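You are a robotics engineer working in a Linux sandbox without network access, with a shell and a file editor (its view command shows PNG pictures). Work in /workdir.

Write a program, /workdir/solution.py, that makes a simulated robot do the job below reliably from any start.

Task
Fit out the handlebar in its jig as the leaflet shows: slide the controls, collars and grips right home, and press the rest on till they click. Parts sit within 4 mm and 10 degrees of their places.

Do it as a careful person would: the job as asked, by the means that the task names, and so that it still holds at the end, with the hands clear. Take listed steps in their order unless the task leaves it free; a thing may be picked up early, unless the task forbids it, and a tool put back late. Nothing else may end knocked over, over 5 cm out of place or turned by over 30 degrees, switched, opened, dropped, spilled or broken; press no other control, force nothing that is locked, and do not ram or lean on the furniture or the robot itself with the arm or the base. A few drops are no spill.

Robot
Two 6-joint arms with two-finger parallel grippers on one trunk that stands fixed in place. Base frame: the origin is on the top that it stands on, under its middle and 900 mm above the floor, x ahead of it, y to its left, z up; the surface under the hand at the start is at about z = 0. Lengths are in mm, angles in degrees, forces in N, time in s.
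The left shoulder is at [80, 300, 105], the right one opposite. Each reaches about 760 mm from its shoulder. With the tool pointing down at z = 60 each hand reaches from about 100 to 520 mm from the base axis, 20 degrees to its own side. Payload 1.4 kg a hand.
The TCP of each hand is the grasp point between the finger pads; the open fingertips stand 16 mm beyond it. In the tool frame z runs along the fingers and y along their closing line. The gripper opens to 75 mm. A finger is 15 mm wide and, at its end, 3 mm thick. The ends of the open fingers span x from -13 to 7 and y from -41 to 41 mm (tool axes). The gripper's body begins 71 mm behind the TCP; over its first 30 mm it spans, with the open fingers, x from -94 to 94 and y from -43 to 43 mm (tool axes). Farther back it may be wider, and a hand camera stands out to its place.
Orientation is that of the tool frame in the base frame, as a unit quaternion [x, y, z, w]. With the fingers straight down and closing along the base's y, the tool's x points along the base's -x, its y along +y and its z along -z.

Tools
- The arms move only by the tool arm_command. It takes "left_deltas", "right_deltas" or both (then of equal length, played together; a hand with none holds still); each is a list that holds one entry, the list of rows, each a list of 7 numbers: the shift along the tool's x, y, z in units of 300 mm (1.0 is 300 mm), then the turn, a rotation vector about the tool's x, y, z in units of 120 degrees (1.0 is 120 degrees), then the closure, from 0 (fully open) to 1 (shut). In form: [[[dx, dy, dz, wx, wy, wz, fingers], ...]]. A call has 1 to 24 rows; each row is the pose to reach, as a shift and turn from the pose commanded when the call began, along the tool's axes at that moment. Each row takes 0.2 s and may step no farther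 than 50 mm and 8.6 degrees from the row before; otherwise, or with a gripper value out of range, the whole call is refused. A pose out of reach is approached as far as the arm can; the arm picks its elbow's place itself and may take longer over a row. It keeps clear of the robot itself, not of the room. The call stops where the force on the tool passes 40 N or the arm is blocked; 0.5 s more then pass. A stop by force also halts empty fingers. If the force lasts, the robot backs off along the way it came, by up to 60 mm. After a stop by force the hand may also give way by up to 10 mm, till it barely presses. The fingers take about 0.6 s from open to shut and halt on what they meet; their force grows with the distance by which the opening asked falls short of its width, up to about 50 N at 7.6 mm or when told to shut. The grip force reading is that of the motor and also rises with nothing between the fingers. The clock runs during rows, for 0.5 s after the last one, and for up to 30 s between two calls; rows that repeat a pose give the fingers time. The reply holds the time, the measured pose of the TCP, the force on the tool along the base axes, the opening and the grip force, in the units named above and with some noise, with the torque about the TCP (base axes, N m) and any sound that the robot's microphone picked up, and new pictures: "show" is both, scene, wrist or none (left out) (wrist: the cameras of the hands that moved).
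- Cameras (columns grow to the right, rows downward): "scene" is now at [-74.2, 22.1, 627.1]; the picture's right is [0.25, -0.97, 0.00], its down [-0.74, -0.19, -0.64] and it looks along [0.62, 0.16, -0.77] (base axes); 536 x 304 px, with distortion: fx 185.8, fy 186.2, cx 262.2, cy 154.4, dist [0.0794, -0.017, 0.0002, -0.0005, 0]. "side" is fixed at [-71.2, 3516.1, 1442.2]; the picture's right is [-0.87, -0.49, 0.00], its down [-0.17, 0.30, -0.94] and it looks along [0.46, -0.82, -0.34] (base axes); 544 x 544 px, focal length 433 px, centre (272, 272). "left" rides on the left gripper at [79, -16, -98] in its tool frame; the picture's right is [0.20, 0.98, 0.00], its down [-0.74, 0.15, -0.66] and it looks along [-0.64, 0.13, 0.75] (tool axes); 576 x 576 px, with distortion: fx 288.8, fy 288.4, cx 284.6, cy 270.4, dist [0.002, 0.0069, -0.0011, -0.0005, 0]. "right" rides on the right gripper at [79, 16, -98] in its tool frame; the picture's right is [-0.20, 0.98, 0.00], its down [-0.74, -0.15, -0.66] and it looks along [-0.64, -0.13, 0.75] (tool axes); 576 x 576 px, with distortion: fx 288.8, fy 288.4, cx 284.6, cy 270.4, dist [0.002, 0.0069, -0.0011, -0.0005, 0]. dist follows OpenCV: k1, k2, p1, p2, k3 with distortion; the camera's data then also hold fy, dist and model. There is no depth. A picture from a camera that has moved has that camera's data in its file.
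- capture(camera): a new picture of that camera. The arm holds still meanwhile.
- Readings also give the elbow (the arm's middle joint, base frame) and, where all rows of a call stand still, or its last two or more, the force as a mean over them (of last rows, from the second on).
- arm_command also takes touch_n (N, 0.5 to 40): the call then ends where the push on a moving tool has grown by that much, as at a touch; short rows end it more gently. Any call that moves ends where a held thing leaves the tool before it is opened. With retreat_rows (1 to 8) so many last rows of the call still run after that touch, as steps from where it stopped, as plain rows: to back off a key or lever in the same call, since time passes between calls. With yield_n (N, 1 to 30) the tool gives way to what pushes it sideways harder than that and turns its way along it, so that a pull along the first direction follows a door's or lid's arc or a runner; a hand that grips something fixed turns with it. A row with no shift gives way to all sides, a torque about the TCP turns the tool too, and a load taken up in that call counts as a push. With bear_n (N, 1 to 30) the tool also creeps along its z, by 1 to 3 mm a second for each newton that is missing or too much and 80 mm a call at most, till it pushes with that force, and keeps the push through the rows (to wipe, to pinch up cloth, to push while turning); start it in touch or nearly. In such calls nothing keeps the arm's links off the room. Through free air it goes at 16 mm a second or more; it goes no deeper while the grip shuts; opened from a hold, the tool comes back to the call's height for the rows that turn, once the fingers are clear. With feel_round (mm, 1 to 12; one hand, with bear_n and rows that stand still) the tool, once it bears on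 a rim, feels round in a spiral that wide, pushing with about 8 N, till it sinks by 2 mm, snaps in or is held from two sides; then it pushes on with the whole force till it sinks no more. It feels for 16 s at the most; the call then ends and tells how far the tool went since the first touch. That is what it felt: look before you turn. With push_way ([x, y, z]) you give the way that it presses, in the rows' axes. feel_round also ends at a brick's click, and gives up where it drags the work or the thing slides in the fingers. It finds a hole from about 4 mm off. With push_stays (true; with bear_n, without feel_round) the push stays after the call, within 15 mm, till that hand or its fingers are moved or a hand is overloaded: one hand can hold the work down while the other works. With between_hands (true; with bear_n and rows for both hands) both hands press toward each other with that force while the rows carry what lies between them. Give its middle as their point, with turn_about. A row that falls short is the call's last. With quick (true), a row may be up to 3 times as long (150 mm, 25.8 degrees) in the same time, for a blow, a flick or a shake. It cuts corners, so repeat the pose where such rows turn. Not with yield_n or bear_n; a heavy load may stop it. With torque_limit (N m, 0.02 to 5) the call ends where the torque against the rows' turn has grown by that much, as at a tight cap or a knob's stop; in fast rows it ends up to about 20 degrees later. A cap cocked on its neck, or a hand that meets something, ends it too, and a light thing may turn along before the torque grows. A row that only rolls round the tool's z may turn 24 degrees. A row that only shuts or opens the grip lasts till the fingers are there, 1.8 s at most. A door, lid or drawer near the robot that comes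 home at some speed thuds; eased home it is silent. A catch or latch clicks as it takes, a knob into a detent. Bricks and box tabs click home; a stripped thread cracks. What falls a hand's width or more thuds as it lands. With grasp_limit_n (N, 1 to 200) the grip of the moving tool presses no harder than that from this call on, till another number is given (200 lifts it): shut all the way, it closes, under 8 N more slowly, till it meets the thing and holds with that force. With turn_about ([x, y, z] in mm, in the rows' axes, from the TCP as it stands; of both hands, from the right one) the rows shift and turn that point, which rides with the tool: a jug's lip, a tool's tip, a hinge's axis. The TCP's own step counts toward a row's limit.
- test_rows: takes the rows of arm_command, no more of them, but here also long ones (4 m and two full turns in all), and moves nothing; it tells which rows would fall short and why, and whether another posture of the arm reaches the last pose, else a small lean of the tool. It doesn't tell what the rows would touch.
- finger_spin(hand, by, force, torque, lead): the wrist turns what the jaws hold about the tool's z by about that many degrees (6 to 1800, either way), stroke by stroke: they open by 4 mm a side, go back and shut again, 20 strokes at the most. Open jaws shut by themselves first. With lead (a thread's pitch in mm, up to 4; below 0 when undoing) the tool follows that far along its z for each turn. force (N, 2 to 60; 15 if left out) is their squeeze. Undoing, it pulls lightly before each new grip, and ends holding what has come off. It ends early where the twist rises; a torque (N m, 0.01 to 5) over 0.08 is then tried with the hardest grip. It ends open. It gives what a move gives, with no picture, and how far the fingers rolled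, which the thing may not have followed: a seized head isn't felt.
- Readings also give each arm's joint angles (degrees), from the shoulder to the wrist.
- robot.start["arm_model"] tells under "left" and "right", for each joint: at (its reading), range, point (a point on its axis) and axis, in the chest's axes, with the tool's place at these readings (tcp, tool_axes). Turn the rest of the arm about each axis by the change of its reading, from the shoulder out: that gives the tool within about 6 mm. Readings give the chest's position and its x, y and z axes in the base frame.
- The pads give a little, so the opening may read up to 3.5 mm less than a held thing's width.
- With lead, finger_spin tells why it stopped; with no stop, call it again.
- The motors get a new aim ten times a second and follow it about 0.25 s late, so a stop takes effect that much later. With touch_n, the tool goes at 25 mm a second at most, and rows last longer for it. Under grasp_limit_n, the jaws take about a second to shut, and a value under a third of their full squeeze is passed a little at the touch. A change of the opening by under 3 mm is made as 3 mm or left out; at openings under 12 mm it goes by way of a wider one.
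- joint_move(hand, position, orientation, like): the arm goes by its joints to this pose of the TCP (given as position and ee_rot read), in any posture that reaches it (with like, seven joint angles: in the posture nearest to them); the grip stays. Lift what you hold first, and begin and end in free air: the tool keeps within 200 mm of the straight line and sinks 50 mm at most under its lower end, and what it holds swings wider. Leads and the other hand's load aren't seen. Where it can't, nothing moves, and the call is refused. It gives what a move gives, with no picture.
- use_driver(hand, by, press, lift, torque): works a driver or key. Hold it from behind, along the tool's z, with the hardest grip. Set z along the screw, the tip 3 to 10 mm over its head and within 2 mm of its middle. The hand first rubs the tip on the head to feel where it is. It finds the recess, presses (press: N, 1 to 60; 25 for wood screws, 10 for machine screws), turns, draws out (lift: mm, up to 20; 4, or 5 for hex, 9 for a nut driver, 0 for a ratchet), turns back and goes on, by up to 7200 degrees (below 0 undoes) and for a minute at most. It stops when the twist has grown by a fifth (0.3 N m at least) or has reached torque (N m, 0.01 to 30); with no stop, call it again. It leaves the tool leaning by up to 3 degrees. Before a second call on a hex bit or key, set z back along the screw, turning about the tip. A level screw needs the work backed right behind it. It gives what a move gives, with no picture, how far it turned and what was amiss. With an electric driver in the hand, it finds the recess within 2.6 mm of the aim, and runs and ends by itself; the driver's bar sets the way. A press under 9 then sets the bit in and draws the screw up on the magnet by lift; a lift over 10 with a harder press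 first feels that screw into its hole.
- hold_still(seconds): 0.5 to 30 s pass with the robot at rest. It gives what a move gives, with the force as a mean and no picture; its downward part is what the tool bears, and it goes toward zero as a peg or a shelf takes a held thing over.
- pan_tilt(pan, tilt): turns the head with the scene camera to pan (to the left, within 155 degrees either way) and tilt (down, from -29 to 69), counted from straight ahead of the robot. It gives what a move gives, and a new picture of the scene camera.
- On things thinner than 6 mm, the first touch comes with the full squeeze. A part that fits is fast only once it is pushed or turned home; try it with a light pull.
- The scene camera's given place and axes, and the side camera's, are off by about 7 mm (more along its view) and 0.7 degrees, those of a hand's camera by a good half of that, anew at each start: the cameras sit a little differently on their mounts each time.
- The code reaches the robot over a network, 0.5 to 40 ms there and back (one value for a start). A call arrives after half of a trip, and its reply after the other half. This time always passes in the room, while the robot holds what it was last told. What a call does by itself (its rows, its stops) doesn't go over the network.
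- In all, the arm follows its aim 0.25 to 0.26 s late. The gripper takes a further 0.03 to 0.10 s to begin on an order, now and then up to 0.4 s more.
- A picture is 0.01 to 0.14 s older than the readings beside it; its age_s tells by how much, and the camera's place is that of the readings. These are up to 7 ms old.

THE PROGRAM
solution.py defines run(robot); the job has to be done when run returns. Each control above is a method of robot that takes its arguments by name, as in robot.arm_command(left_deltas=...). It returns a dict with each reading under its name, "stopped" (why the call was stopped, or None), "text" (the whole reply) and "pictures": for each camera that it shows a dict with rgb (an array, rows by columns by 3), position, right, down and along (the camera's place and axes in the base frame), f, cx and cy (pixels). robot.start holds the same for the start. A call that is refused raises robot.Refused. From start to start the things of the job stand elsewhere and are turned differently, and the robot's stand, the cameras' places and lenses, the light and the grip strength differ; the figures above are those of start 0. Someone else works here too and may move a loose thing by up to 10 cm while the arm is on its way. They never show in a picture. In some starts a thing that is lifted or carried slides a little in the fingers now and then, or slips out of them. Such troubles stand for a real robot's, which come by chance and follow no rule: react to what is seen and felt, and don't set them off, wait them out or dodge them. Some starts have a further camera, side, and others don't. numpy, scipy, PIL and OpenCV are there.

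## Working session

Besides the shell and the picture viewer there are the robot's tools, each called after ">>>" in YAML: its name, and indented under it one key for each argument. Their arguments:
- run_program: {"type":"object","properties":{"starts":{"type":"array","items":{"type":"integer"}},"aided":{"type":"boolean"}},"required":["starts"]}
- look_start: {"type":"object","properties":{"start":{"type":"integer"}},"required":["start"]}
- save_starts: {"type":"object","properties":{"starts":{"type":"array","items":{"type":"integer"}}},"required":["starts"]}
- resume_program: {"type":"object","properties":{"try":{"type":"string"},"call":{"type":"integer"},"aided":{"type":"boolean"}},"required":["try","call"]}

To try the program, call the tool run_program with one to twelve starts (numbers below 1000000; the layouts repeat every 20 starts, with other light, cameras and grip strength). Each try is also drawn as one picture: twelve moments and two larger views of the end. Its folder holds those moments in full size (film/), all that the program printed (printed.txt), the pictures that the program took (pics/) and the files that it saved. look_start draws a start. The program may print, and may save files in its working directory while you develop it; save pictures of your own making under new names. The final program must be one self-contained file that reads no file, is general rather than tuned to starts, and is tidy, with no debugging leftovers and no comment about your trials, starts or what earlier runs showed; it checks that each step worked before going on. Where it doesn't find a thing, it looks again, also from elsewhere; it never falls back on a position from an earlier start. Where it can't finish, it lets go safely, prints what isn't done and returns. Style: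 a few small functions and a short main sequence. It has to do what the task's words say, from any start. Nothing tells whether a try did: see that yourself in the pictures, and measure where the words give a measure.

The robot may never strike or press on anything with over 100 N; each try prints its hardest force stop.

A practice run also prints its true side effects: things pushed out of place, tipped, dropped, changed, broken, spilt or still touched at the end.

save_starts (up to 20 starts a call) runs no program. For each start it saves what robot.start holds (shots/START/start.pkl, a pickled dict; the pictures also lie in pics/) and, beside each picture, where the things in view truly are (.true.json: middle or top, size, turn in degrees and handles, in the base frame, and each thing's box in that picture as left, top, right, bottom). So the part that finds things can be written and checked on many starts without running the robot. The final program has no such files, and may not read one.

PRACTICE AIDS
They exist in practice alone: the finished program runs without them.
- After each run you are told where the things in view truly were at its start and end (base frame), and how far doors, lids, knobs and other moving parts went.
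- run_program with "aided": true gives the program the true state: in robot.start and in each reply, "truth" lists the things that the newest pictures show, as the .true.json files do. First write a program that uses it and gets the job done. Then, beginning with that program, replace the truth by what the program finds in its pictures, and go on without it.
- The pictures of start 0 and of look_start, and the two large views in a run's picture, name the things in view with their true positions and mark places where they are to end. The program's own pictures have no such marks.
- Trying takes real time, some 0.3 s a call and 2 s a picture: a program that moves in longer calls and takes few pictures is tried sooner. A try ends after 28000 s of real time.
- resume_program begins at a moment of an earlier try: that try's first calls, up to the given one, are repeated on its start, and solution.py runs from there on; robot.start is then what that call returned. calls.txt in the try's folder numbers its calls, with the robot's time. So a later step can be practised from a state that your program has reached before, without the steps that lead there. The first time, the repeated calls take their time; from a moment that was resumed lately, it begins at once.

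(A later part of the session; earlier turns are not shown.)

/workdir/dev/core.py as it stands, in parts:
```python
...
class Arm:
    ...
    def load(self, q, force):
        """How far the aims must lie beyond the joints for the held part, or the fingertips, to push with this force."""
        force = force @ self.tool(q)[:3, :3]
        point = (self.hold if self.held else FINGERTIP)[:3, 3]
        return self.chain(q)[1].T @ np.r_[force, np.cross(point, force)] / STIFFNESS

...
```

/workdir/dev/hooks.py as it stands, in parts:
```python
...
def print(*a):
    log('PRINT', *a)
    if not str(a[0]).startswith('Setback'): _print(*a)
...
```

```bash
cd /workdir; ls runs/031_start1007 runs/031_start1007/pics | head -20; sed -n 1,3p runs/031_start1007/calls.txt | cut -c1-300; sed -n 228,262p runs/031_start1007/calls.txt | cut -c1-200
```

```text
runs/031_start1007:
calls.txt
film
film.png
pics
printed.txt
solution.py

runs/031_start1007/pics:
000_left.json
000_left.png
000_right.json
000_right.png
000_scene.json
000_scene.png
000_side.json
000_side.png
004_right.json
004_right.png
006_right.json
1 3.1 s arm_command
2 6.0 s arm_command
3 7.0 s arm_command
228 497.6 s arm_command
229 499.7 s arm_command
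230 500.6 s arm_command
231 502.4 s arm_command
232 503.3 s arm_command
233 505.3 s arm_command
234 506.3 s arm_command
235 507.9 s arm_command
236 511.9 s arm_command
237 512.8 s arm_command
238 515.4 s arm_command
239 516.3 s arm_command
240 519.1 s arm_command
241 520.1 s arm_command
242 524.5 s arm_command
243 525.4 s arm_command
244 526.4 s joint_move
245 527.8 s arm_command
246 528.5 s joint_move
247 530.8 s arm_command
248 531.8 s arm_command
249 535.4 s arm_command
250 538.8 s arm_command
251 539.8 s arm_command
252 542.6 s arm_command
253 543.5 s arm_command
254 545.6 s arm_command
255 546.5 s arm_command
256 547.7 s arm_command
257 548.4 s joint_move
258 549.3 s arm_command
259 550.0 s joint_move
260 550.7 s joint_move
261 551.3 s arm_command
262 552.2 s joint_move
```

```bash
cd /workdir; ls runs/031_start1007/pics | grep png | tail -14 | tr '\n' ' '; cat runs/031_start1007/pics/255_right.json | cut -c1-500; echo; cat dev/rp.py | head -20; cat > dev/mo.py <<'E'
# mo.py out scale cols run:call ... : plain montage of the program's pictures (turned upright)
import sys,glob,cv2,numpy as np
out,sc,cols=sys.argv[1],float(sys.argv[2]),int(sys.argv[3]); T=[]
for a in sys.argv[4:]:
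    r,c=a.split(':'); f=glob.glob(f'/workdir/runs/{r}/pics/{int(c):03d}_*.png')[0]
    im=cv2.resize(cv2.imread(f)[::-1,::-1],None,fx=sc,fy=sc,interpolation=cv2.INTER_AREA); cv2.putText(im,r[-4:]+':'+c,(2,14),0,0.5,(0,255,255)); T.append(im)
while len(T)%cols: T.append(T[0]*0)
cv2.imwrite(out,np.vstack([np.hstack(T[i:i+cols]) for i in range(0,len(T),cols)]))
E
python dev/mo.py /tmp/a.png 0.62 3 031_start1007:241 031_start1007:243 031_start1007:248 031_start1007:251 031_start1007:253 031_start1007:255
```

```text
302_right.png 307_right.png 309_right.png 313_right.png 317_right.png 321_right.png 325_right.png 329_right.png 333_right.png 338_right.png 342_right.png 346_right.png 350_right.png 354_right.png 
# helpers for recorded runs: Run(name).shot(call) / .picture(call) / .fits ; CLI: rp.py out scale cols [-f] run:call[:x0,y0,x1,y1] ...
import pickle,sys,os,glob
exec(open('/workdir/dev/core.py').read()); np.set_printoptions(precision=1,suppress=True,linewidth=220)
def v6(T):
    v = between(np.eye(4), T); return np.r_[v[:3], np.degrees(v[3:])]
def shapes(g): return [((FINGERS[n] if n in FINGERS else globals()[n]),T) for n,T in g if n is not None]
class Run:
    def __init__(s,name):
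        s.dir=f'/workdir/runs/{name}'; d=pickle.load(open(s.dir+'/rec.pkl','rb')); s.rec,s.fits=d['rec'],d['fits']
        files=sorted((f for f in glob.glob(s.dir+'/pics/*.png') if not os.path.basename(f).startswith('000')),key=lambda f:(int(os.path.basename(f).split('_')[0]),f))
        calls=[(i+1,c) for i,(n,k,r) in enumerate(s.rec) for c in sorted(r.get('pictures') or {})]
        s.files=dict(zip(calls,files)); s.side={i:c for i,c in calls}
        if len(calls)!=len(files): print('pics',len(files),'calls',len(calls))
    def shot(s,call,side=None):
        side=side or s.side[call]; return dict(s.rec[call-1][2]['pictures'][side],rgb=cv2.imread(s.files[call,side])[...,::-1].copy())
    def picture(s,call,side=None): return Picture(s.shot(call,side))
def overlay(P,items,sc,box=None):
    x0,y0,x1,y1=box or (0,0,*P.size); im=cv2.resize(P.rgb[y0:y1,x0:x1,::-1],None,fx=sc,fy=sc,interpolation=cv2.INTER_CUBIC)
    for group,T,others,col in items:
        pts,_=P.visible(group,T,others)cat: runs/031_start1007/pics/255_right.json: No such file or directory
Traceback (most recent call last):
  File "/workdir/dev/mo.py", line 5, in <module>
    r,c=a.split(':'); f=glob.glob(f'/workdir/runs/{r}/pics/{int(c):03d}_*.png')[0]
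                        ~~~~~~~~~~~~~~~~~~~~~~~~~~~~~~~~~~~~~~~~~~~~~~~~~~~~~~~^^^
IndexError: list index out of range
```

View /tmp/a.png

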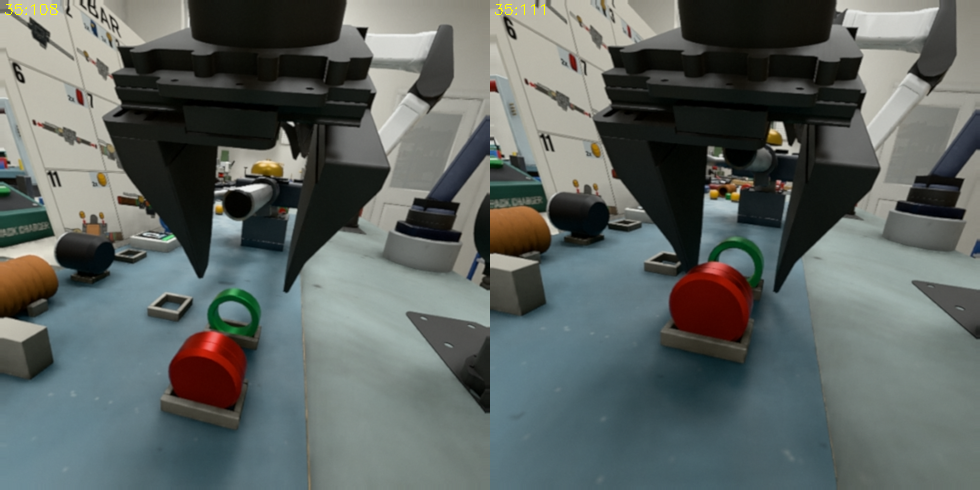

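```bash
cd /workdir; ls runs/031_start1007/pics | grep png | tail -26 | tr '\n' ' '; echo; tail -56 runs/031_start1007/calls.txt | awk '{printf "%s:%s:%s ",$1,$2,substr($4,1,1)}'; F=$(ls runs/031_start1007/pics | grep png | tail -19 | head -9 | cut -c1-3 | sed 's/^/031_start1007:/' | tr '\n' ' '); python dev/mo.py /tmp/a.png 0.6 3 $F
```

```text
266_left.png 270_left.png 272_left.png 274_left.png 277_left.png 279_left.png 281_left.png 284_left.png 289_left.png 292_right.png 294_right.png 296_right.png 302_right.png 307_right.png 309_right.png 313_right.png 317_right.png 321_right.png 325_right.png 329_right.png 333_right.png 338_right.png 342_right.png 346_right.png 350_right.png 354_right.png 
262:552.2:j 263:554.7:a 264:557.1:a 265:558.1:a 266:560.5:a 267:561.4:a 268:562.2:a 269:563.0:j 270:563.8:j 271:564.7:a 272:565.6:a 273:566.4:j 274:567.2:j 275:568.1:a 276:569.0:a 277:569.8:j 278:570.5:j 279:571.5:a 280:572.4:a 281:573.2:j 282:573.9:j 283:574.8:a 284:575.8:a 285:576.5:j 286:577.3:j 287:578.2:a 288:579.2:a 289:579.9:j 290:580.6:j 291:581.5:a 292:582.4:a 293:583.2:j 294:584.0:j 295:584.9:a 296:585.7:a 297:586.6:j 298:587.3:j 299:588.3:a 300:589.1:a 301:590.0:j 302:590.7:j 303:591.6:a 304:592.5:a 305:593.4:j 306:594.1:j 307:595.1:a 308:595.9:a 309:596.8:j 310:597.5:j 311:598.5:a 312:599.5:a 313:600.2:j 314:601.0:j 315:602.1:a 316:602.9:a 317:603.7:j 
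```

View /tmp/a.png

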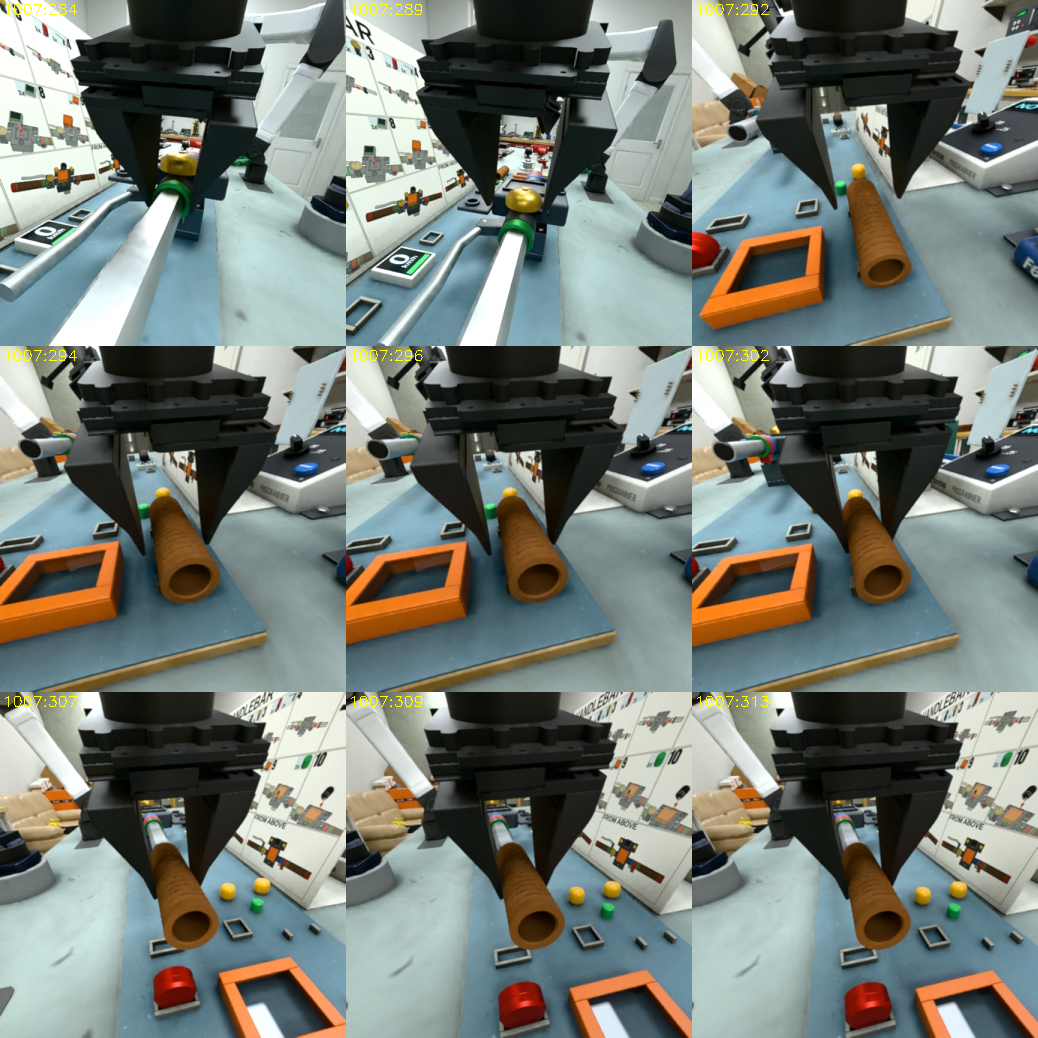

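```bash
cd /workdir; for s in 1010 1005 1001; do echo == $s; awk '{k=substr($4,1,1); if(k=="j")printf "J"; else {d=$2-t; printf (d<1.05?".":"%d"), (d>9?9:d)}; t=$2; if($1%100==0) printf " |%d\n",$1}' runs/031_start$s/calls.txt; echo; done; ls runs/031_start1002/pics | grep png | tr '\n' ' ' | sed 's/_left.png/L/g; s/_right.png/R/g' | rev | cut -c1-260 | rev
```

```text
== 1010
32.3.3.2.2.223.3.3.2.2.193.3.1.4.12.6..2.4.4.14.3.2.5.4.4.5JJ.5.4.4.5JJ.5.4.4.5JJ.5.4.4.5JJ.5.4.4.5J |100
J.5.4.4.5JJ.5.4.4.5JJ.5.4.4.5JJ.5.4.4.4.J1J2.43.2.1.1J1233.3.2.2.23.3.2.1.18.12.1.12.4.2.4.13.3.3.5. |200
J1J2.33.12.1.4.12.2.2.4.4.4.24.2.2.2.4.4.J1J2.43.3.2.1.23.3.2.2.19.2.1.4.12.3.2.4.4.4.14.2.2.4.J1J2. |300
33.42.1.4.12.2.2.4.13.2.5..4.4.4JJ.4.4.4.4JJ.4.4.4.4.J1J2.43.42.12.2.2.4.14.2.2.4.J1J2.33.2.1.4.1J2. |400
2.2.4.4.4.14.2.4.24.3.5.J1J2.33.42.1J2.2.2.4.14.2.5.J1J2.3.42.1.12.2.2.144.3.42.12.2.2.244.3222JJ11J |500
1J2.J1J2.43.12.1.12.4.2.4.2445.211111J1J2.43.4.42.1.12.6J.2.4.4.4.25.45.2.4.4.2454.21111J1J2.7.45.4. |600
12.5.2.4.1545.2.4.4.155411J1J2.53.4.12.1.4.12.4.2.4.4.4.2444.2111111J1J2.54.45.4.4.12.3.1.4.4.145.51 |700
.3.4.2545..2221121J1J2.772.151.4.4.12.61.2.4.4.4.2444.21111J1J2.3.1.2.13534J1J2.4
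== 1005
32.3.3.2.1.223.4.3.2.1.19..42.1.4.12.5.2.14.2.2.5.J1J2.43.22.1.4.12.3.1.14.2.2.5.J1J2.34.12.1.4.12.2 |100
.2.4.14.2.2.4.J1J2.33.3.2.1.23.3.2.1.17.12.1.12.3.2.4.4.4.13.2.2.4.J1J2.33.42.1.4.12.2.2.13.2.5.J1J2 |200
.33J.4.42.1.12.2.2.4.4.4.14.2.2.4.J1J2.33.13.2..J2.2.2.4.4.4.14.2.4.14.3.5.J1J2.33.2.1.1J2.2.2.4.4.1 |300
3.2.5.J1J2.3.2.1.12.2.2.144.3.42.12.1.1.144.321121J1J2.J1J2.43.42.1.12.4.2.4.4.2444.21111J1J2.42.42. |400
1.12.5.2.4.4.5.2444.211111J1J2.7.45.4.12.5.2.4.1545.2.4.5.5J.4515153.3J.5J.5J.5J.3515152.3.4J.5J.5J. |500
4515153.25JJ.28J.2JJ.29.2J.5J.4.4.35552.3.5.5J.5.4515152.3.5J.5J.5J.4515152.3.5J.5J.5J.4515152.25JJ. |600
28.2.4.4.4515253.4.5J.5J.5J.4515154.3J.5JJ.28.2.5.5J.5J.4515153.3.5J.5J.5J.455153.3JJ.29.2.4.5.4.254 |700
4.2111111J11J.29.2.4.4.1545.2.2545.2111111J11.J1J2.J1253.5.4.2111J1J2.5.42.12.4.2.2444.211111J1J2.54 |800
.4.4.45.4.12.3.2.4.4.25.45..2111121J1J2.672.45..4.4.12.6.2.4.4.4.2544.2111111J1J2.2.1.2.23543J1J2.3
== 1001
33.4.3.2.1.223.4.3.2.2.191J.4J.1J2.1.4.12J.5.2.4.14.3.2.5.J1J2.33.2.1.4.12.4.2.4.13.3.2.5.J1J2.34.4. |100
42.1.22.2.2.4.4.14.2.2.2.4.J1J2.33.3.2.1.23.3.2.2.18.42.2.4.12.3.2.4.4.4.14.2.4.4.4.14.2.4.4.4.23.1. |200
2.2.4.J1J2.33.42.1.4.12.1.1.14.2.5.J1J2.33.42.12.2.2.4.4.4.14.2.2.4.J1J2.33.42.1.4.1J2.2.2.4.4.4.14. |300
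2.5.J1J2.33.12.1.1J2.2.2.4.4.JJ.21.2.4.13.2.5.J1J2.3.12.12.2.1.144.3.42.12.2.2.144.212221J1J2.J1J2.4 |400
J3.4.42.1.12.3.2.2445.21111121J1J2.42.42.1.12.6.2.4.4.4.1444.211111J1J2.7.45.4.4.12.4.2.4.4.1544.211 |500
1J1J2.43.12.12.5.2.4.4.1444.1111111J1J2.65.4.4.45.4.12.3.2.4.4.4.1445.211111J1J2.57..45..4.4.12.5.2. |600
4.4.2545.2111121J1J2.3.1.2.13534J1J2.3bash: rev: command not found
bash: rev: command not found
```

```bash
cd /workdir; cat > dev/idx.py <<'E'
# idx.py run lo hi : picture file numbers with the calls (1-s looks) they belong to, by order
import sys,glob,os
d='/workdir/runs/'+sys.argv[1]; F=sorted(glob.glob(d+'/pics/*.png'),key=lambda f:int(os.path.basename(f).split('_')[0]))[4:]
print(' '.join(os.path.basename(f).replace('_left.png','L').replace('_right.png','R') for f in F[int(sys.argv[2]):int(sys.argv[3]) or None]))
E
python dev/idx.py 031_start1002 -52 -30; python dev/idx.py 031_start1010 16 40
```

```text
347R 350R 353R 355R 359R 361L 364L 367L 369L 372L 374L 376L 378L 382L 394R 399L 402L 405L 408L 411L 413L 415L
054R 057R 059R 063R 066R 068R 071R 073R 076R 080R 083R 086R 088R 093R 095R 098R 100R 105R 107R 110R 112R 117R 119R 121R
```

```bash
cd /workdir; python dev/idx.py 031_start1002 -66 -48; python dev/mo.py /tmp/b.png 0.6 3 031_start1010:066 031_start1010:071 031_start1010:076 031_start1010:080 031_start1010:083 031_start1010:088
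```

```text
305R 307R 312R 316L 319L 321L 325L 327L 329L 332L 335L 337L 342L 344R 347R 350R 353R 355R
```

View /tmp/b.png

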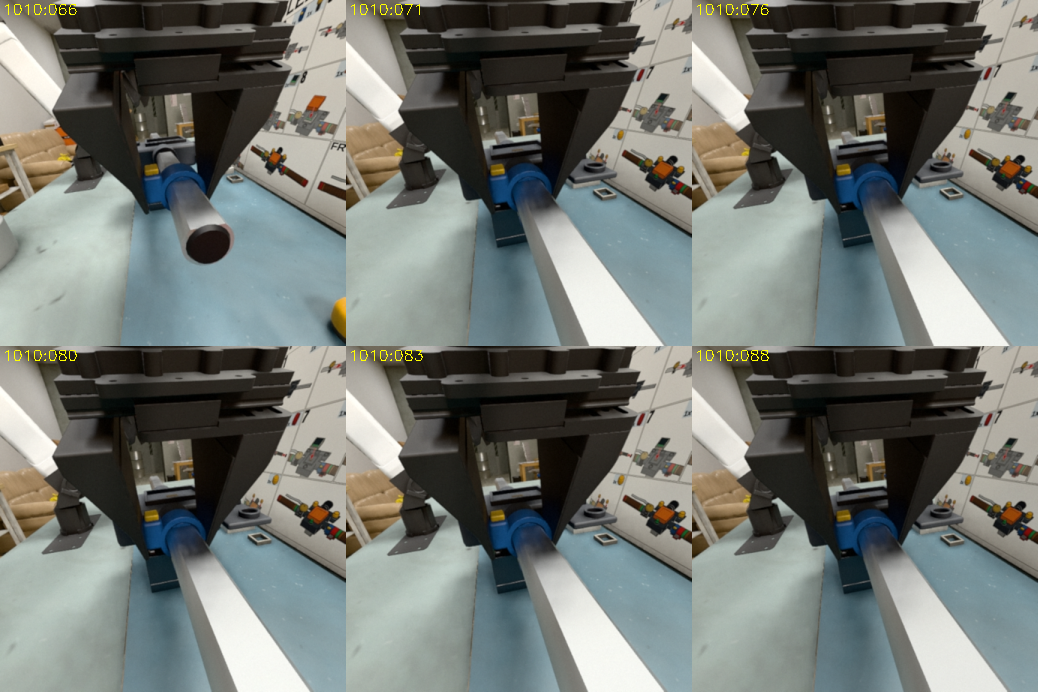

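```bash
cd /workdir; python dev/mo.py /tmp/b.png 0.6 3 031_start1002:342 031_start1002:344 031_start1002:347 031_start1002:350 031_start1002:353 031_start1002:355; python - <<'E'
import json,numpy as np
for n in ('344','347','350','353','355'):
    j=json.load(open(f'/workdir/runs/031_start1002/pics/{n}_right.json')); print(n,{k:np.round(v,2).tolist() for k,v in j.items() if k in('position','along')})
E
```

```text
344 {'position': [219.3, -362.4, 143.0], 'along': [0.18, 0.84, -0.51]}
347 {'position': [234.6, -360.0, 106.9], 'along': [0.09, 0.86, -0.5]}
350 {'position': [234.1, -361.5, 139.8], 'along': [0.09, 0.86, -0.5]}
353 {'position': [244.5, -269.0, 173.4], 'along': [0.1, 0.86, -0.49]}
355 {'position': [241.0, -254.7, 173.4], 'along': [0.1, 0.86, -0.49]}
```

View /tmp/b.png

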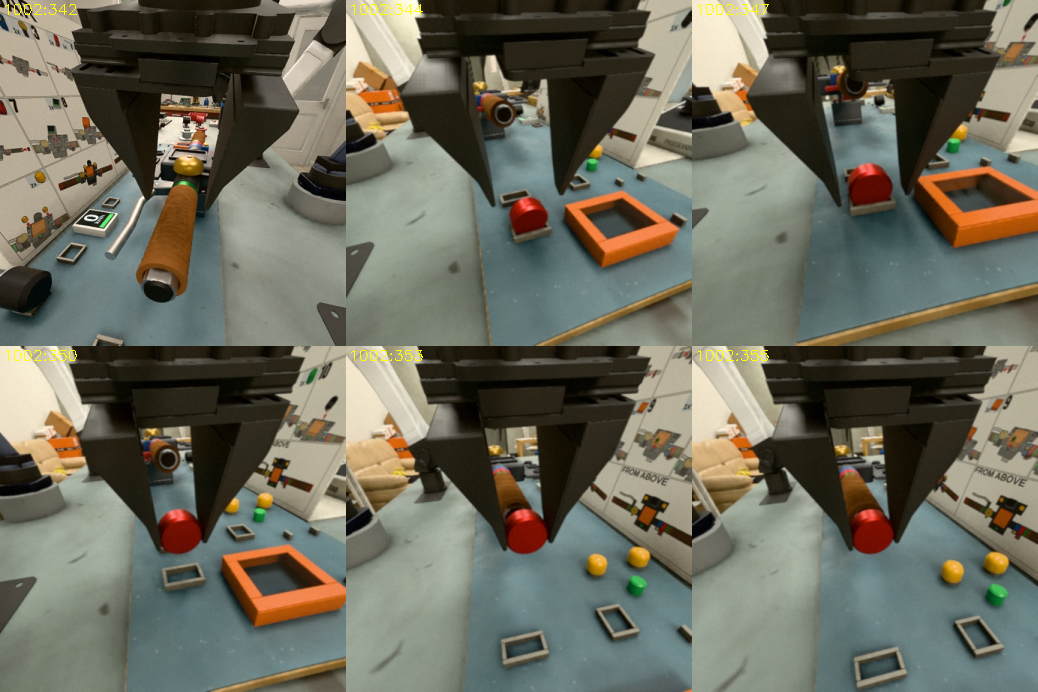

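```bash
cd /workdir; python dev/idx.py 031_start1002 -32 0
```

```text
413L 415L 420L 433L 436R 439R 441R 443R 450R 453R 455R 457R 460L 462L 464L 466L 469R 472R 474R 476R 479L 481L 483L 485L 489R 491R 493R 495R 498L 500L 502L 504L
```

```bash
cd /workdir; python dev/mo.py /tmp/b.png 0.8 2 031_start1002:436 031_start1002:439 031_start1002:441 031_start1002:443; python - <<'E'
import json,numpy as np
for n in ('436','439','441','443'):
    j=json.load(open(f'/workdir/runs/031_start1002/pics/{n}_right.json')); print(n,{k:np.round(v,2).tolist() for k,v in j.items() if k in('position','along')})
E
awk '{k=substr($4,1,1); if(k=="j")printf "J"; else {d=$2-t; printf (d<1.05?".":"%d"), (d>9?9:d)}; t=$2}' runs/031_start1002/calls.txt | cut -c360-410; grep -h -A4 "PLAN cover" runs/02[378]_*/log.txt | grep -E "seen cover" | awk '{print}' | sed 's/.*tcp \[//; s/\].*//' | awk '$3>45{printf "h(%s %s) ",$1,$2} $3<=45{printf "l(%s %s %s) ",$1,$2,$3} NR%12==0{print ""}' | head -12
```

```text
436 {'position': [193.3, -261.3, 130.6], 'along': [0.89, -0.06, -0.46]}
439 {'position': [192.4, -263.9, 96.2], 'along': [0.89, -0.1, -0.44]}
441 {'position': [194.1, -260.5, 96.4], 'along': [0.89, -0.09, -0.45]}
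443 {'position': [193.9, -260.6, 96.8], 'along': [0.89, -0.09, -0.45]}
12.3.2.4.2444.2111111J1J2.43.42.1.4.1J1223.3.2.1.22
h(-1.8 2.2) l(-1.6 1.7 22.9) l(-2.7 0.7 21.9) h(-9. 2.5) l(-3.8 3.7 24.2) l(-4.3 2.8 23.7) l(-4.8 3.1 23.3) h(-11.2 6.1) l(-4.6 4.3 21.1) l(-5.9 1.9 21.5) l(-5.1 2.4 22.2) h(-6.5 4.9) 
l(-1.9 3.7 23.9) l(-2.1 3.5 23.8) l(-4.1 1.3 23.) h(-6.2 1.1) l(-3.4 1.5 23.4) h(-2.1 4.6) l(-2.5 4.1 24.1) l(-4.3 3.2 21.9) l(-4.7 2.3 22.5) h(-6. 5.) l(-5.3 2.4 21.7) l(-5.6 1.5 21.5) 
h(-7.2 3.1) l(-2.6 3.3 22.6) l(-5.8 2.4 20.1) l(-5.2 2.6 22.3) h(-7.9 -0.9) l(-5.6 -0.6 22.3) h(-9.3 2.1) l(-3.6 0.8 22.7) h(-7.5 6.6) l(-3.2 2.9 24.8) l(-4. 4.1 23.) l(-4.9 3.2 24.1) 
h(-8.7 5.4) l(-2.8 3.4 25.) l(-4.1 0.8 23.2) h(-7.9 3.4) l(-4.5 1.6 23.2) h(-6. 1.4) l(-4.1 4. 22.2) l(-5. 3.8 22.8) l(-4.7 1.6 22.2) h(-6.7 1.4) l(-4.7 -0.1 23.1) h(-10.9 4.9) 
l(-7.5 2.9 19.7) l(-7.1 1.7 20.2) l(-6.9 0.8 20.8) h(-9.8 2.7) l(-7.8 1.5 22.1) l(-7.8 1.3 21.8) l(-8.1 -0.4 20.3) h(-5.9 -0.6) l(-3.6 0.1 20.9) h(-6.1 9.3) l(-4.3 3.1 22.5) l(-6.4 0.3 21.3) 
h(-11.2 -6.3) l(-9. -2. 22.) l(-8.9 -1.9 20.3) l(-7.4 -1.7 21.9) h(-9.2 5.5) l(-5.5 1.8 23.6) l(-6.2 1.9 22.3) h(-11.1 5.6) l(-6.9 2.8 23.8) l(-7.7 1.4 21.4) l(-6.6 1.1 22.4) h(-9.6 8.4) 
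l(-4.3 4.8 22.7) l(-5. 1.8 22.2) h(-7.2 5.9) l(-5.8 3. 22.7) l(-5.6 2.6 23.3) l(-6.5 0.9 22.9) h(-1.7 4.6) l(0.1 2.9 24.3) l(-1.5 1.3 22.2) l(-4. 1.4 21.8) h(-10.2 3.8) l(-5.1 2.3 23.2) 
l(-5.2 1.1 23.5) h(-8.3 -1.6) l(-5.8 -2. 23.4) l(-6.4 -1.4 21.2) h(-6.4 0.5) l(-4.5 1.3 23.1) h(-5.7 5.) l(-4.1 2.4 23.2) l(-4.8 1.7 22.4) h(-6.2 5.7) l(-3.4 4. 24.2) l(-2.9 2. 23.4) 
l(-3.8 1.2 22.3) h(-4.9 6.5) l(-3.2 3.1 23.6) l(-6.3 1.4 22.2) l(-5.4 0.2 23.2) h(-7.3 8.4) h(-8.2 3.6) l(-4.1 2.8 21.3) l(-5.4 2.4 21.8) l(-5.3 2.7 22.6) 
```

View /tmp/b.png

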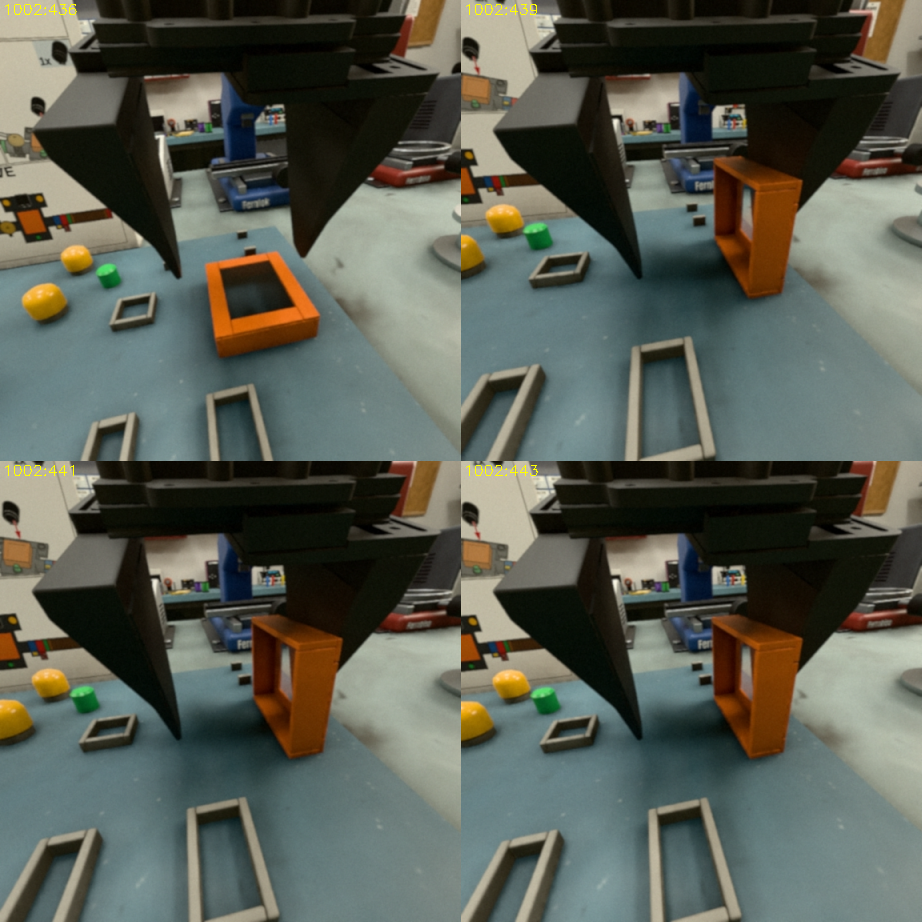

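```bash
cd /workdir; wc -l src/*; cat src/d_arm.py
```

```text
  178 src/a_geometry.py
  199 src/b_things.py
  111 src/c_picture.py
  252 src/d_arm.py
  142 src/e_looking.py
  381 src/f_job.py
   97 src/g_main.py
 1360 total


# ---------------------------------------------------------------- arms

JOINTS = [0, 1, 3, 4, 5, 6]
STIFFNESS = np.repeat([80e3, 10e3], 3)                   # of the joints, in N mm a radian
PLAY = np.radians([0.3, 0.3, 0.3, 0.5, 0.5, 0.7])        # what a joint's reading is off by from move to move
OPEN = 75.0


class Setback(Exception):
    """A step did not work."""


def friction(q):
    """How far friction keeps each joint behind its aim; the shoulder's grows with its load."""
    return np.radians([0.35, 0.85 + 0.75 * np.sin(q[1]), 0.9, 0.75, 0.78, 0.75])


def gape(width, more):
    """The opening that clears a thing of this width; fingers that only push stay shut."""
    return min(width + more, OPEN) if width else 0


class Arm:
    """An arm whose flaws (place of its foot, joint offsets, play) are learnt from its pictures of the jig."""

    def __init__(self, robot, side, parts):
        self.robot, self.side, self.parts, self.other = robot, side, parts, None
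        self.outward = 1 if side == "left" else -1
        model = robot.start["arm_model"][side]
        self.rest, self.ranges = np.radians(model["at"])[JOINTS], np.radians(model["range"])[JOINTS]
        pivots = np.array(model["point"])[JOINTS]
        self.axes, self.pivots = unit(np.array(model["axis"])[JOINTS]), pivots - pivots[0]
        self.tcp = pose(model["tcp"] - pivots[0], Rotation.from_matrix(np.transpose(model["tool_axes"])).as_matrix())
        self.foot = pose(pivots[0] + robot.start["chest position"])
        self.base, self.located = pose((-280, 0, TABLE)), False
        self.flaws = np.zeros(18)
        self.spread = np.diag(np.r_[30, 30, 12, np.radians([0.7, 0.7, 5] + [2] * 6), PLAY] ** 2)
        self.q, self.aim, self.lag, self.sag = self.rest, self.rest, np.zeros(6), np.zeros(6)
        self.asked, self.work, self.held, self.hold, self.width = OPEN, None, None, np.eye(4), 0
        self.note(robot.start)
        self.mount = self.find_mount(robot.start["pictures"][side])

    def note(self, reply):
        """Takes over the readings; the play of each joint that has moved is unknown again."""
        q = np.radians(reply[self.side + "_joint angles"])[JOINTS]
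        self.read = pose(reply[self.side + "_position"], Rotation.from_quat(reply[self.side + "_ee_rot"]).as_matrix())
        kept = np.r_[np.ones(12), np.exp(-abs(q - self.q) / np.radians(6))]
        self.flaws *= kept
        self.spread = self.spread * np.outer(kept, kept) + np.diag((1.02 - kept ** 2) * np.r_[np.zeros(12), PLAY] ** 2)
        self.spread[:6, :6] += doubt(0.1, 0.01)
        self.q, self.opening, self.force = q, reply[self.side + "_opening"], np.array(reply[self.side + "_force"])

    def find_mount(self, shot):
        """Where the camera truly sits on the tool, from how it sees the fingers."""
        axes = Rotation.from_matrix(np.c_[shot["right"], shot["down"], shot["along"]]).as_matrix()
        guess = inv(pose(shot["position"], axes)) @ self.read
        beyond = [(Shape(box(-110, 20, 90, -101, -50)), guess)]
        return inv(Picture(shot).fit(fingers(self.opening), guess, doubt(4, 0.3), beyond)[0])

    @property
    def limits(self):
        """The readings that the joints can reach: an offset may bring a joint's hard stop into its range."""
        return np.clip(self.ranges + (-0.035, 0.035) - self.flaws[6:12, None], *np.hsplit(self.ranges, 2))

    def chain(self, q):
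        """The tool's pose from the foot at these joint angles, and its Jacobian in the tool's axes."""
        T, axes, pivots = np.eye(4), [], []
        for axis, pivot, angle in zip(self.axes, self.pivots, q - self.rest):
            axes.append(T[:3, :3] @ axis)
            pivots.append(carry(T, pivot))
            R = cv2.Rodrigues(axis * angle)[0]
            T = T @ pose(pivot - R @ pivot, R)
        T = T @ self.tcp
        return T, np.c_[np.cross(axes, T[:3, 3] - pivots) @ T[:3, :3], axes @ T[:3, :3]].T

    def tool(self, q=None, flaws=None):
        """Where the tool truly is at these readings."""
        q, flaws = self.q if q is None else q, self.flaws if flaws is None else flaws
        return self.base @ self.foot @ twist(flaws[:6]) @ self.chain(q + flaws[6:12] + flaws[12:])[0]

    def joints(self, goal, near=None):
        """The readings at which the tool is at the goal; at a joint's limit it gives up its turn first."""
        offsets, goal = self.flaws[6:12] + self.flaws[12:], inv(self.base @ self.foot @ twist(self.flaws[:6])) @ goal
        bearing = self.axes[0, 2] * np.arctan2(goal[1, 3], goal[0, 3])
        q = np.array([bearing, 0.4, 1.8, 0.9, 1.57, 0]) if near is None else near
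        weight, (low, high) = np.repeat([1, 20], 3), self.limits.T + [[0.02], [-0.02]]
        for _ in range(30):
            T, J = self.chain(q + offsets)
            J, miss = J * weight[:, None], between(T, goal) * weight
            step = np.linalg.solve(J.T @ J + np.eye(6), J.T @ miss)
            J[:, ((q <= low) & (step < 0)) | ((q >= high) & (step > 0))] = 0
            step = np.linalg.solve(J.T @ J + np.eye(6), J.T @ miss)
            q = np.clip(q + step * min(1, 0.4 / (abs(step).max() + 1e-9)), low, high)
            if abs(step).max() < 1e-3:
                break
        return q

    def leeway(self, goal, force=np.zeros(3)):
        """Degrees left to the nearest joint limit with the tool pushing at the goal; below 0 if it is out of reach.

        An elbow that is nearly straight counts as near its limit.
        """
        q = self.joints(goal)
        miss, aims = between(self.tool(q), goal), np.array([q, q + self.load(q, force)])
        left = min(np.min([aims - self.limits[:, 0], self.limits[:, 1] - aims]), q[2] / 4 - 0.05)
        return np.degrees(left - norm(miss[3:])) - norm(miss[:3])

    def line(self, first, last):
        """Joint angles from first to last that take the tool along a straight line and turn it evenly."""
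        start, goal = self.tool(first), self.tool(last)
        way, path = between(start, goal), []
        for share in np.linspace(0, 1, 2 + int(norm(way[:3]) / 12 + abs(last - first).max() / 0.15)):
            q = first + share * (last - first)
            T = start @ twist(share * way)
            path.append(self.joints(T if norm(way[3:]) < 0.3 else pose(T[:3, 3], self.tool(q)[:3, :3]), q))
        return path

    def load(self, q, force):
        """How far the aims must lie beyond the joints for the held part, or the fingertips, to push with this force."""
        force = force @ self.tool(q)[:3, :3]
        point = (self.hold if self.held else FINGERTIP)[:3, 3]
        return self.chain(q)[1].T @ np.r_[force, np.cross(point, force)] / STIFFNESS

    def course(self, path, pace, force=np.zeros(3), shake=0.0):
        """Aims, one for each row, that lead through the joint angles of the path at pace mm a row.

        Each lies ahead by what friction and the push take. A fading shake at the end frees the joints of friction.
        """
        q, aims, paces, band = self.q, [self.aim], [], friction(path[-1])
        for goal, speed in zip(path, np.broadcast_to(pace, len(path))):
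            load = self.sag + self.load(goal, force)
            for there in np.linspace(q, goal, 2 + int(abs(goal - q).max() / 0.03))[1:]:
                self.lag, q = np.clip(self.lag + 20 * (there - q), -band, band), there
                aims.append(q + load + self.lag)
                paces.append(speed)
        poses = [self.chain(aim)[0] for aim in aims]
        steps = np.array([between(A, B) for A, B in zip(poses, poses[1:])])
        cost = np.maximum(norm(steps[:, :3], axis=1) / paces, norm(steps[:, 3:], axis=1) / 0.12)
        cost = np.cumsum(np.r_[0, cost + 1e-6])
        marks = np.linspace(0, cost[-1], 2 + int(cost[-1]))[1:]
        aims = list(np.transpose([np.interp(marks, cost, column) for column in np.transpose(aims)]))
        if shake:
            swings = np.linspace(shake, 0.85, 6) * np.tile([1, -1], 3)
            aims += [q + load + swing * band * [1, 1, -1, 1, 1, 1] for swing in swings.repeat(2)] + [q + load]
            self.lag = np.zeros(6)
        return np.clip(aims, *self.limits.T)

    def rows(self, aims):
        start, scale = self.chain(self.aim)[0], np.repeat([300, np.radians(120)], 3)
        return [[*map(float, between(start, self.chain(aim)[0]) / scale), 1 - self.asked / OPEN] for aim in aims]

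    def follow(self, path, pace, shake=0.0):
        """Moves through free air, and learns from where the joints come to rest how far they hang."""
        play({self: self.course(path, pace, shake=shake)}, wait=3)
        miss, band = self.aim - self.q - self.sag, friction(self.q) * (0.1 if shake else 1.3)
        self.lag = np.clip(miss, -band, band)
        miss = miss - self.lag
        if abs(miss).max() > np.radians(1.5):
            self.stand()
        else:
            self.sag = np.clip(self.sag + np.clip(0.7 * miss, -0.005, 0.005), -0.015, 0.015)
        if abs(miss).max() > np.radians(3) and norm(self.chain(self.q)[1][:3] @ miss) > 12:
            raise Setback("the hand met something on its way")

    def way_to(self, goal):
        return self.line(self.q, self.joints(goal, self.q))

    def move(self, goal, pace=8, shake=0.0):
        self.follow(self.way_to(goal), pace, shake)

    def stand(self):
        """Sets the aims of both arms on the joints as they stand: a stop leaves them at a pose that isn't told."""
        for arm in (self, self.other):
            arm.aim, arm.lag = arm.q, np.zeros(6)
        at, turned = self.read[:3, 3].tolist(), Rotation.from_matrix(self.read[:3, :3]).as_quat().tolist()
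        with suppress(self.robot.Refused):
            take_in([self], self.robot.joint_move(hand=self.side, position=at, orientation=turned))

    def grip(self, opening, newtons=200):
        """Sets the fingers. The robot may end the call as they let go; the opening then tells how things stand."""
        self.asked = opening
        with suppress(Setback):
            play({self: [self.aim]}, wait=2 if newtons > 50 else 9, grasp_limit_n=newtons)

    def release(self):
        """Opens the fingers with no push left on them, so that the hand stays where it is."""
        self.stand()
        self.held = None
        self.grip(gape(self.width, 10))
        self.stand()

    def learn(self, picture, group, others):
        """Corrects the flaws by a fit of the group, which stands in the world but may have been nudged."""
        def view(flaws):
            return inv(self.tool(flaws=flaws) @ self.mount)
        guess, fits = view(self.flaws), []
        J = np.transpose([between(guess, view(self.flaws + 1e-4 * e)) / 1e-4 for e in np.eye(18)])
        for nudged in (0, 1):
            before = self.spread + nudged * np.pad(doubt((4, 4, 2), (0.3, 0.3, 0.8)), (0, 12))
            T, left, quality = picture.fit(group, guess, J @ before @ J.T, others)
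            fits.append((quality - 0.07 * nudged, T, left, before))
            if quality > 0.65:
                break
        quality, T, left, before = max(fits, key=lambda fit: fit[0])
        if quality > 0.45:
            spread = J @ before @ J.T
            gain = before @ J.T @ inv(spread)
            for _ in range(3):
                self.flaws = self.flaws + gain @ between(view(self.flaws), T)
            self.spread = before - gain @ (spread - left) @ gain.T
        return quality


def take_in(arms, reply):
    """Notes the readings, and puts clicks and pops down to the parts that these arms work on.

    A pop from a part that was never pressed comes from its nearest neighbour, which then has to be fitted again.
    """
    sounds = str(reply.get("heard"))
    for arm in arms:
        arm.note(reply)
        arm.other.note(reply)
        if arm.work:
            arm.work.heard += sounds.count("snap") / len(arms)
        suspects = [part for part in arm.parts[::-1] if part.heard or (part is arm.work and part.presses)]
        if "pop" in sounds and suspects:
            part = min(suspects, key=lambda part: 0 if part is arm.work else norm(between(part.home, arm.tool())[:3]))
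            part.heard = max(part.heard - sounds.count("pop") / len(arms), 0)
            if part.fitted:
                part.fitted, part.caught = False, part.on_bar


def play(courses, wait=0, **options):
    """Takes one arm or both through their aims and then waits so many rows."""
    count, robot = max(map(len, courses.values())) + wait, next(iter(courses)).robot
    for first in range(0, count, 24):
        aims = {arm: [course[min(i, len(course) - 1)] for i in range(first, min(first + 24, count))]
                for arm, course in courses.items()}
        try:
            reply = robot.arm_command(**{arm.side + "_deltas": [arm.rows(aims[arm])] for arm in courses}, **options)
        except robot.Refused as refusal:
            raise Setback(f"a move was refused ({refusal})")
        take_in(courses, reply)
        for arm in courses:
            arm.aim = aims[arm][-1]
            if reply["stopped"] or "out of reach" in reply["text"]:
                arm.stand()
        if reply["stopped"]:
            raise Setback("the hand was stopped")
    return reply
```

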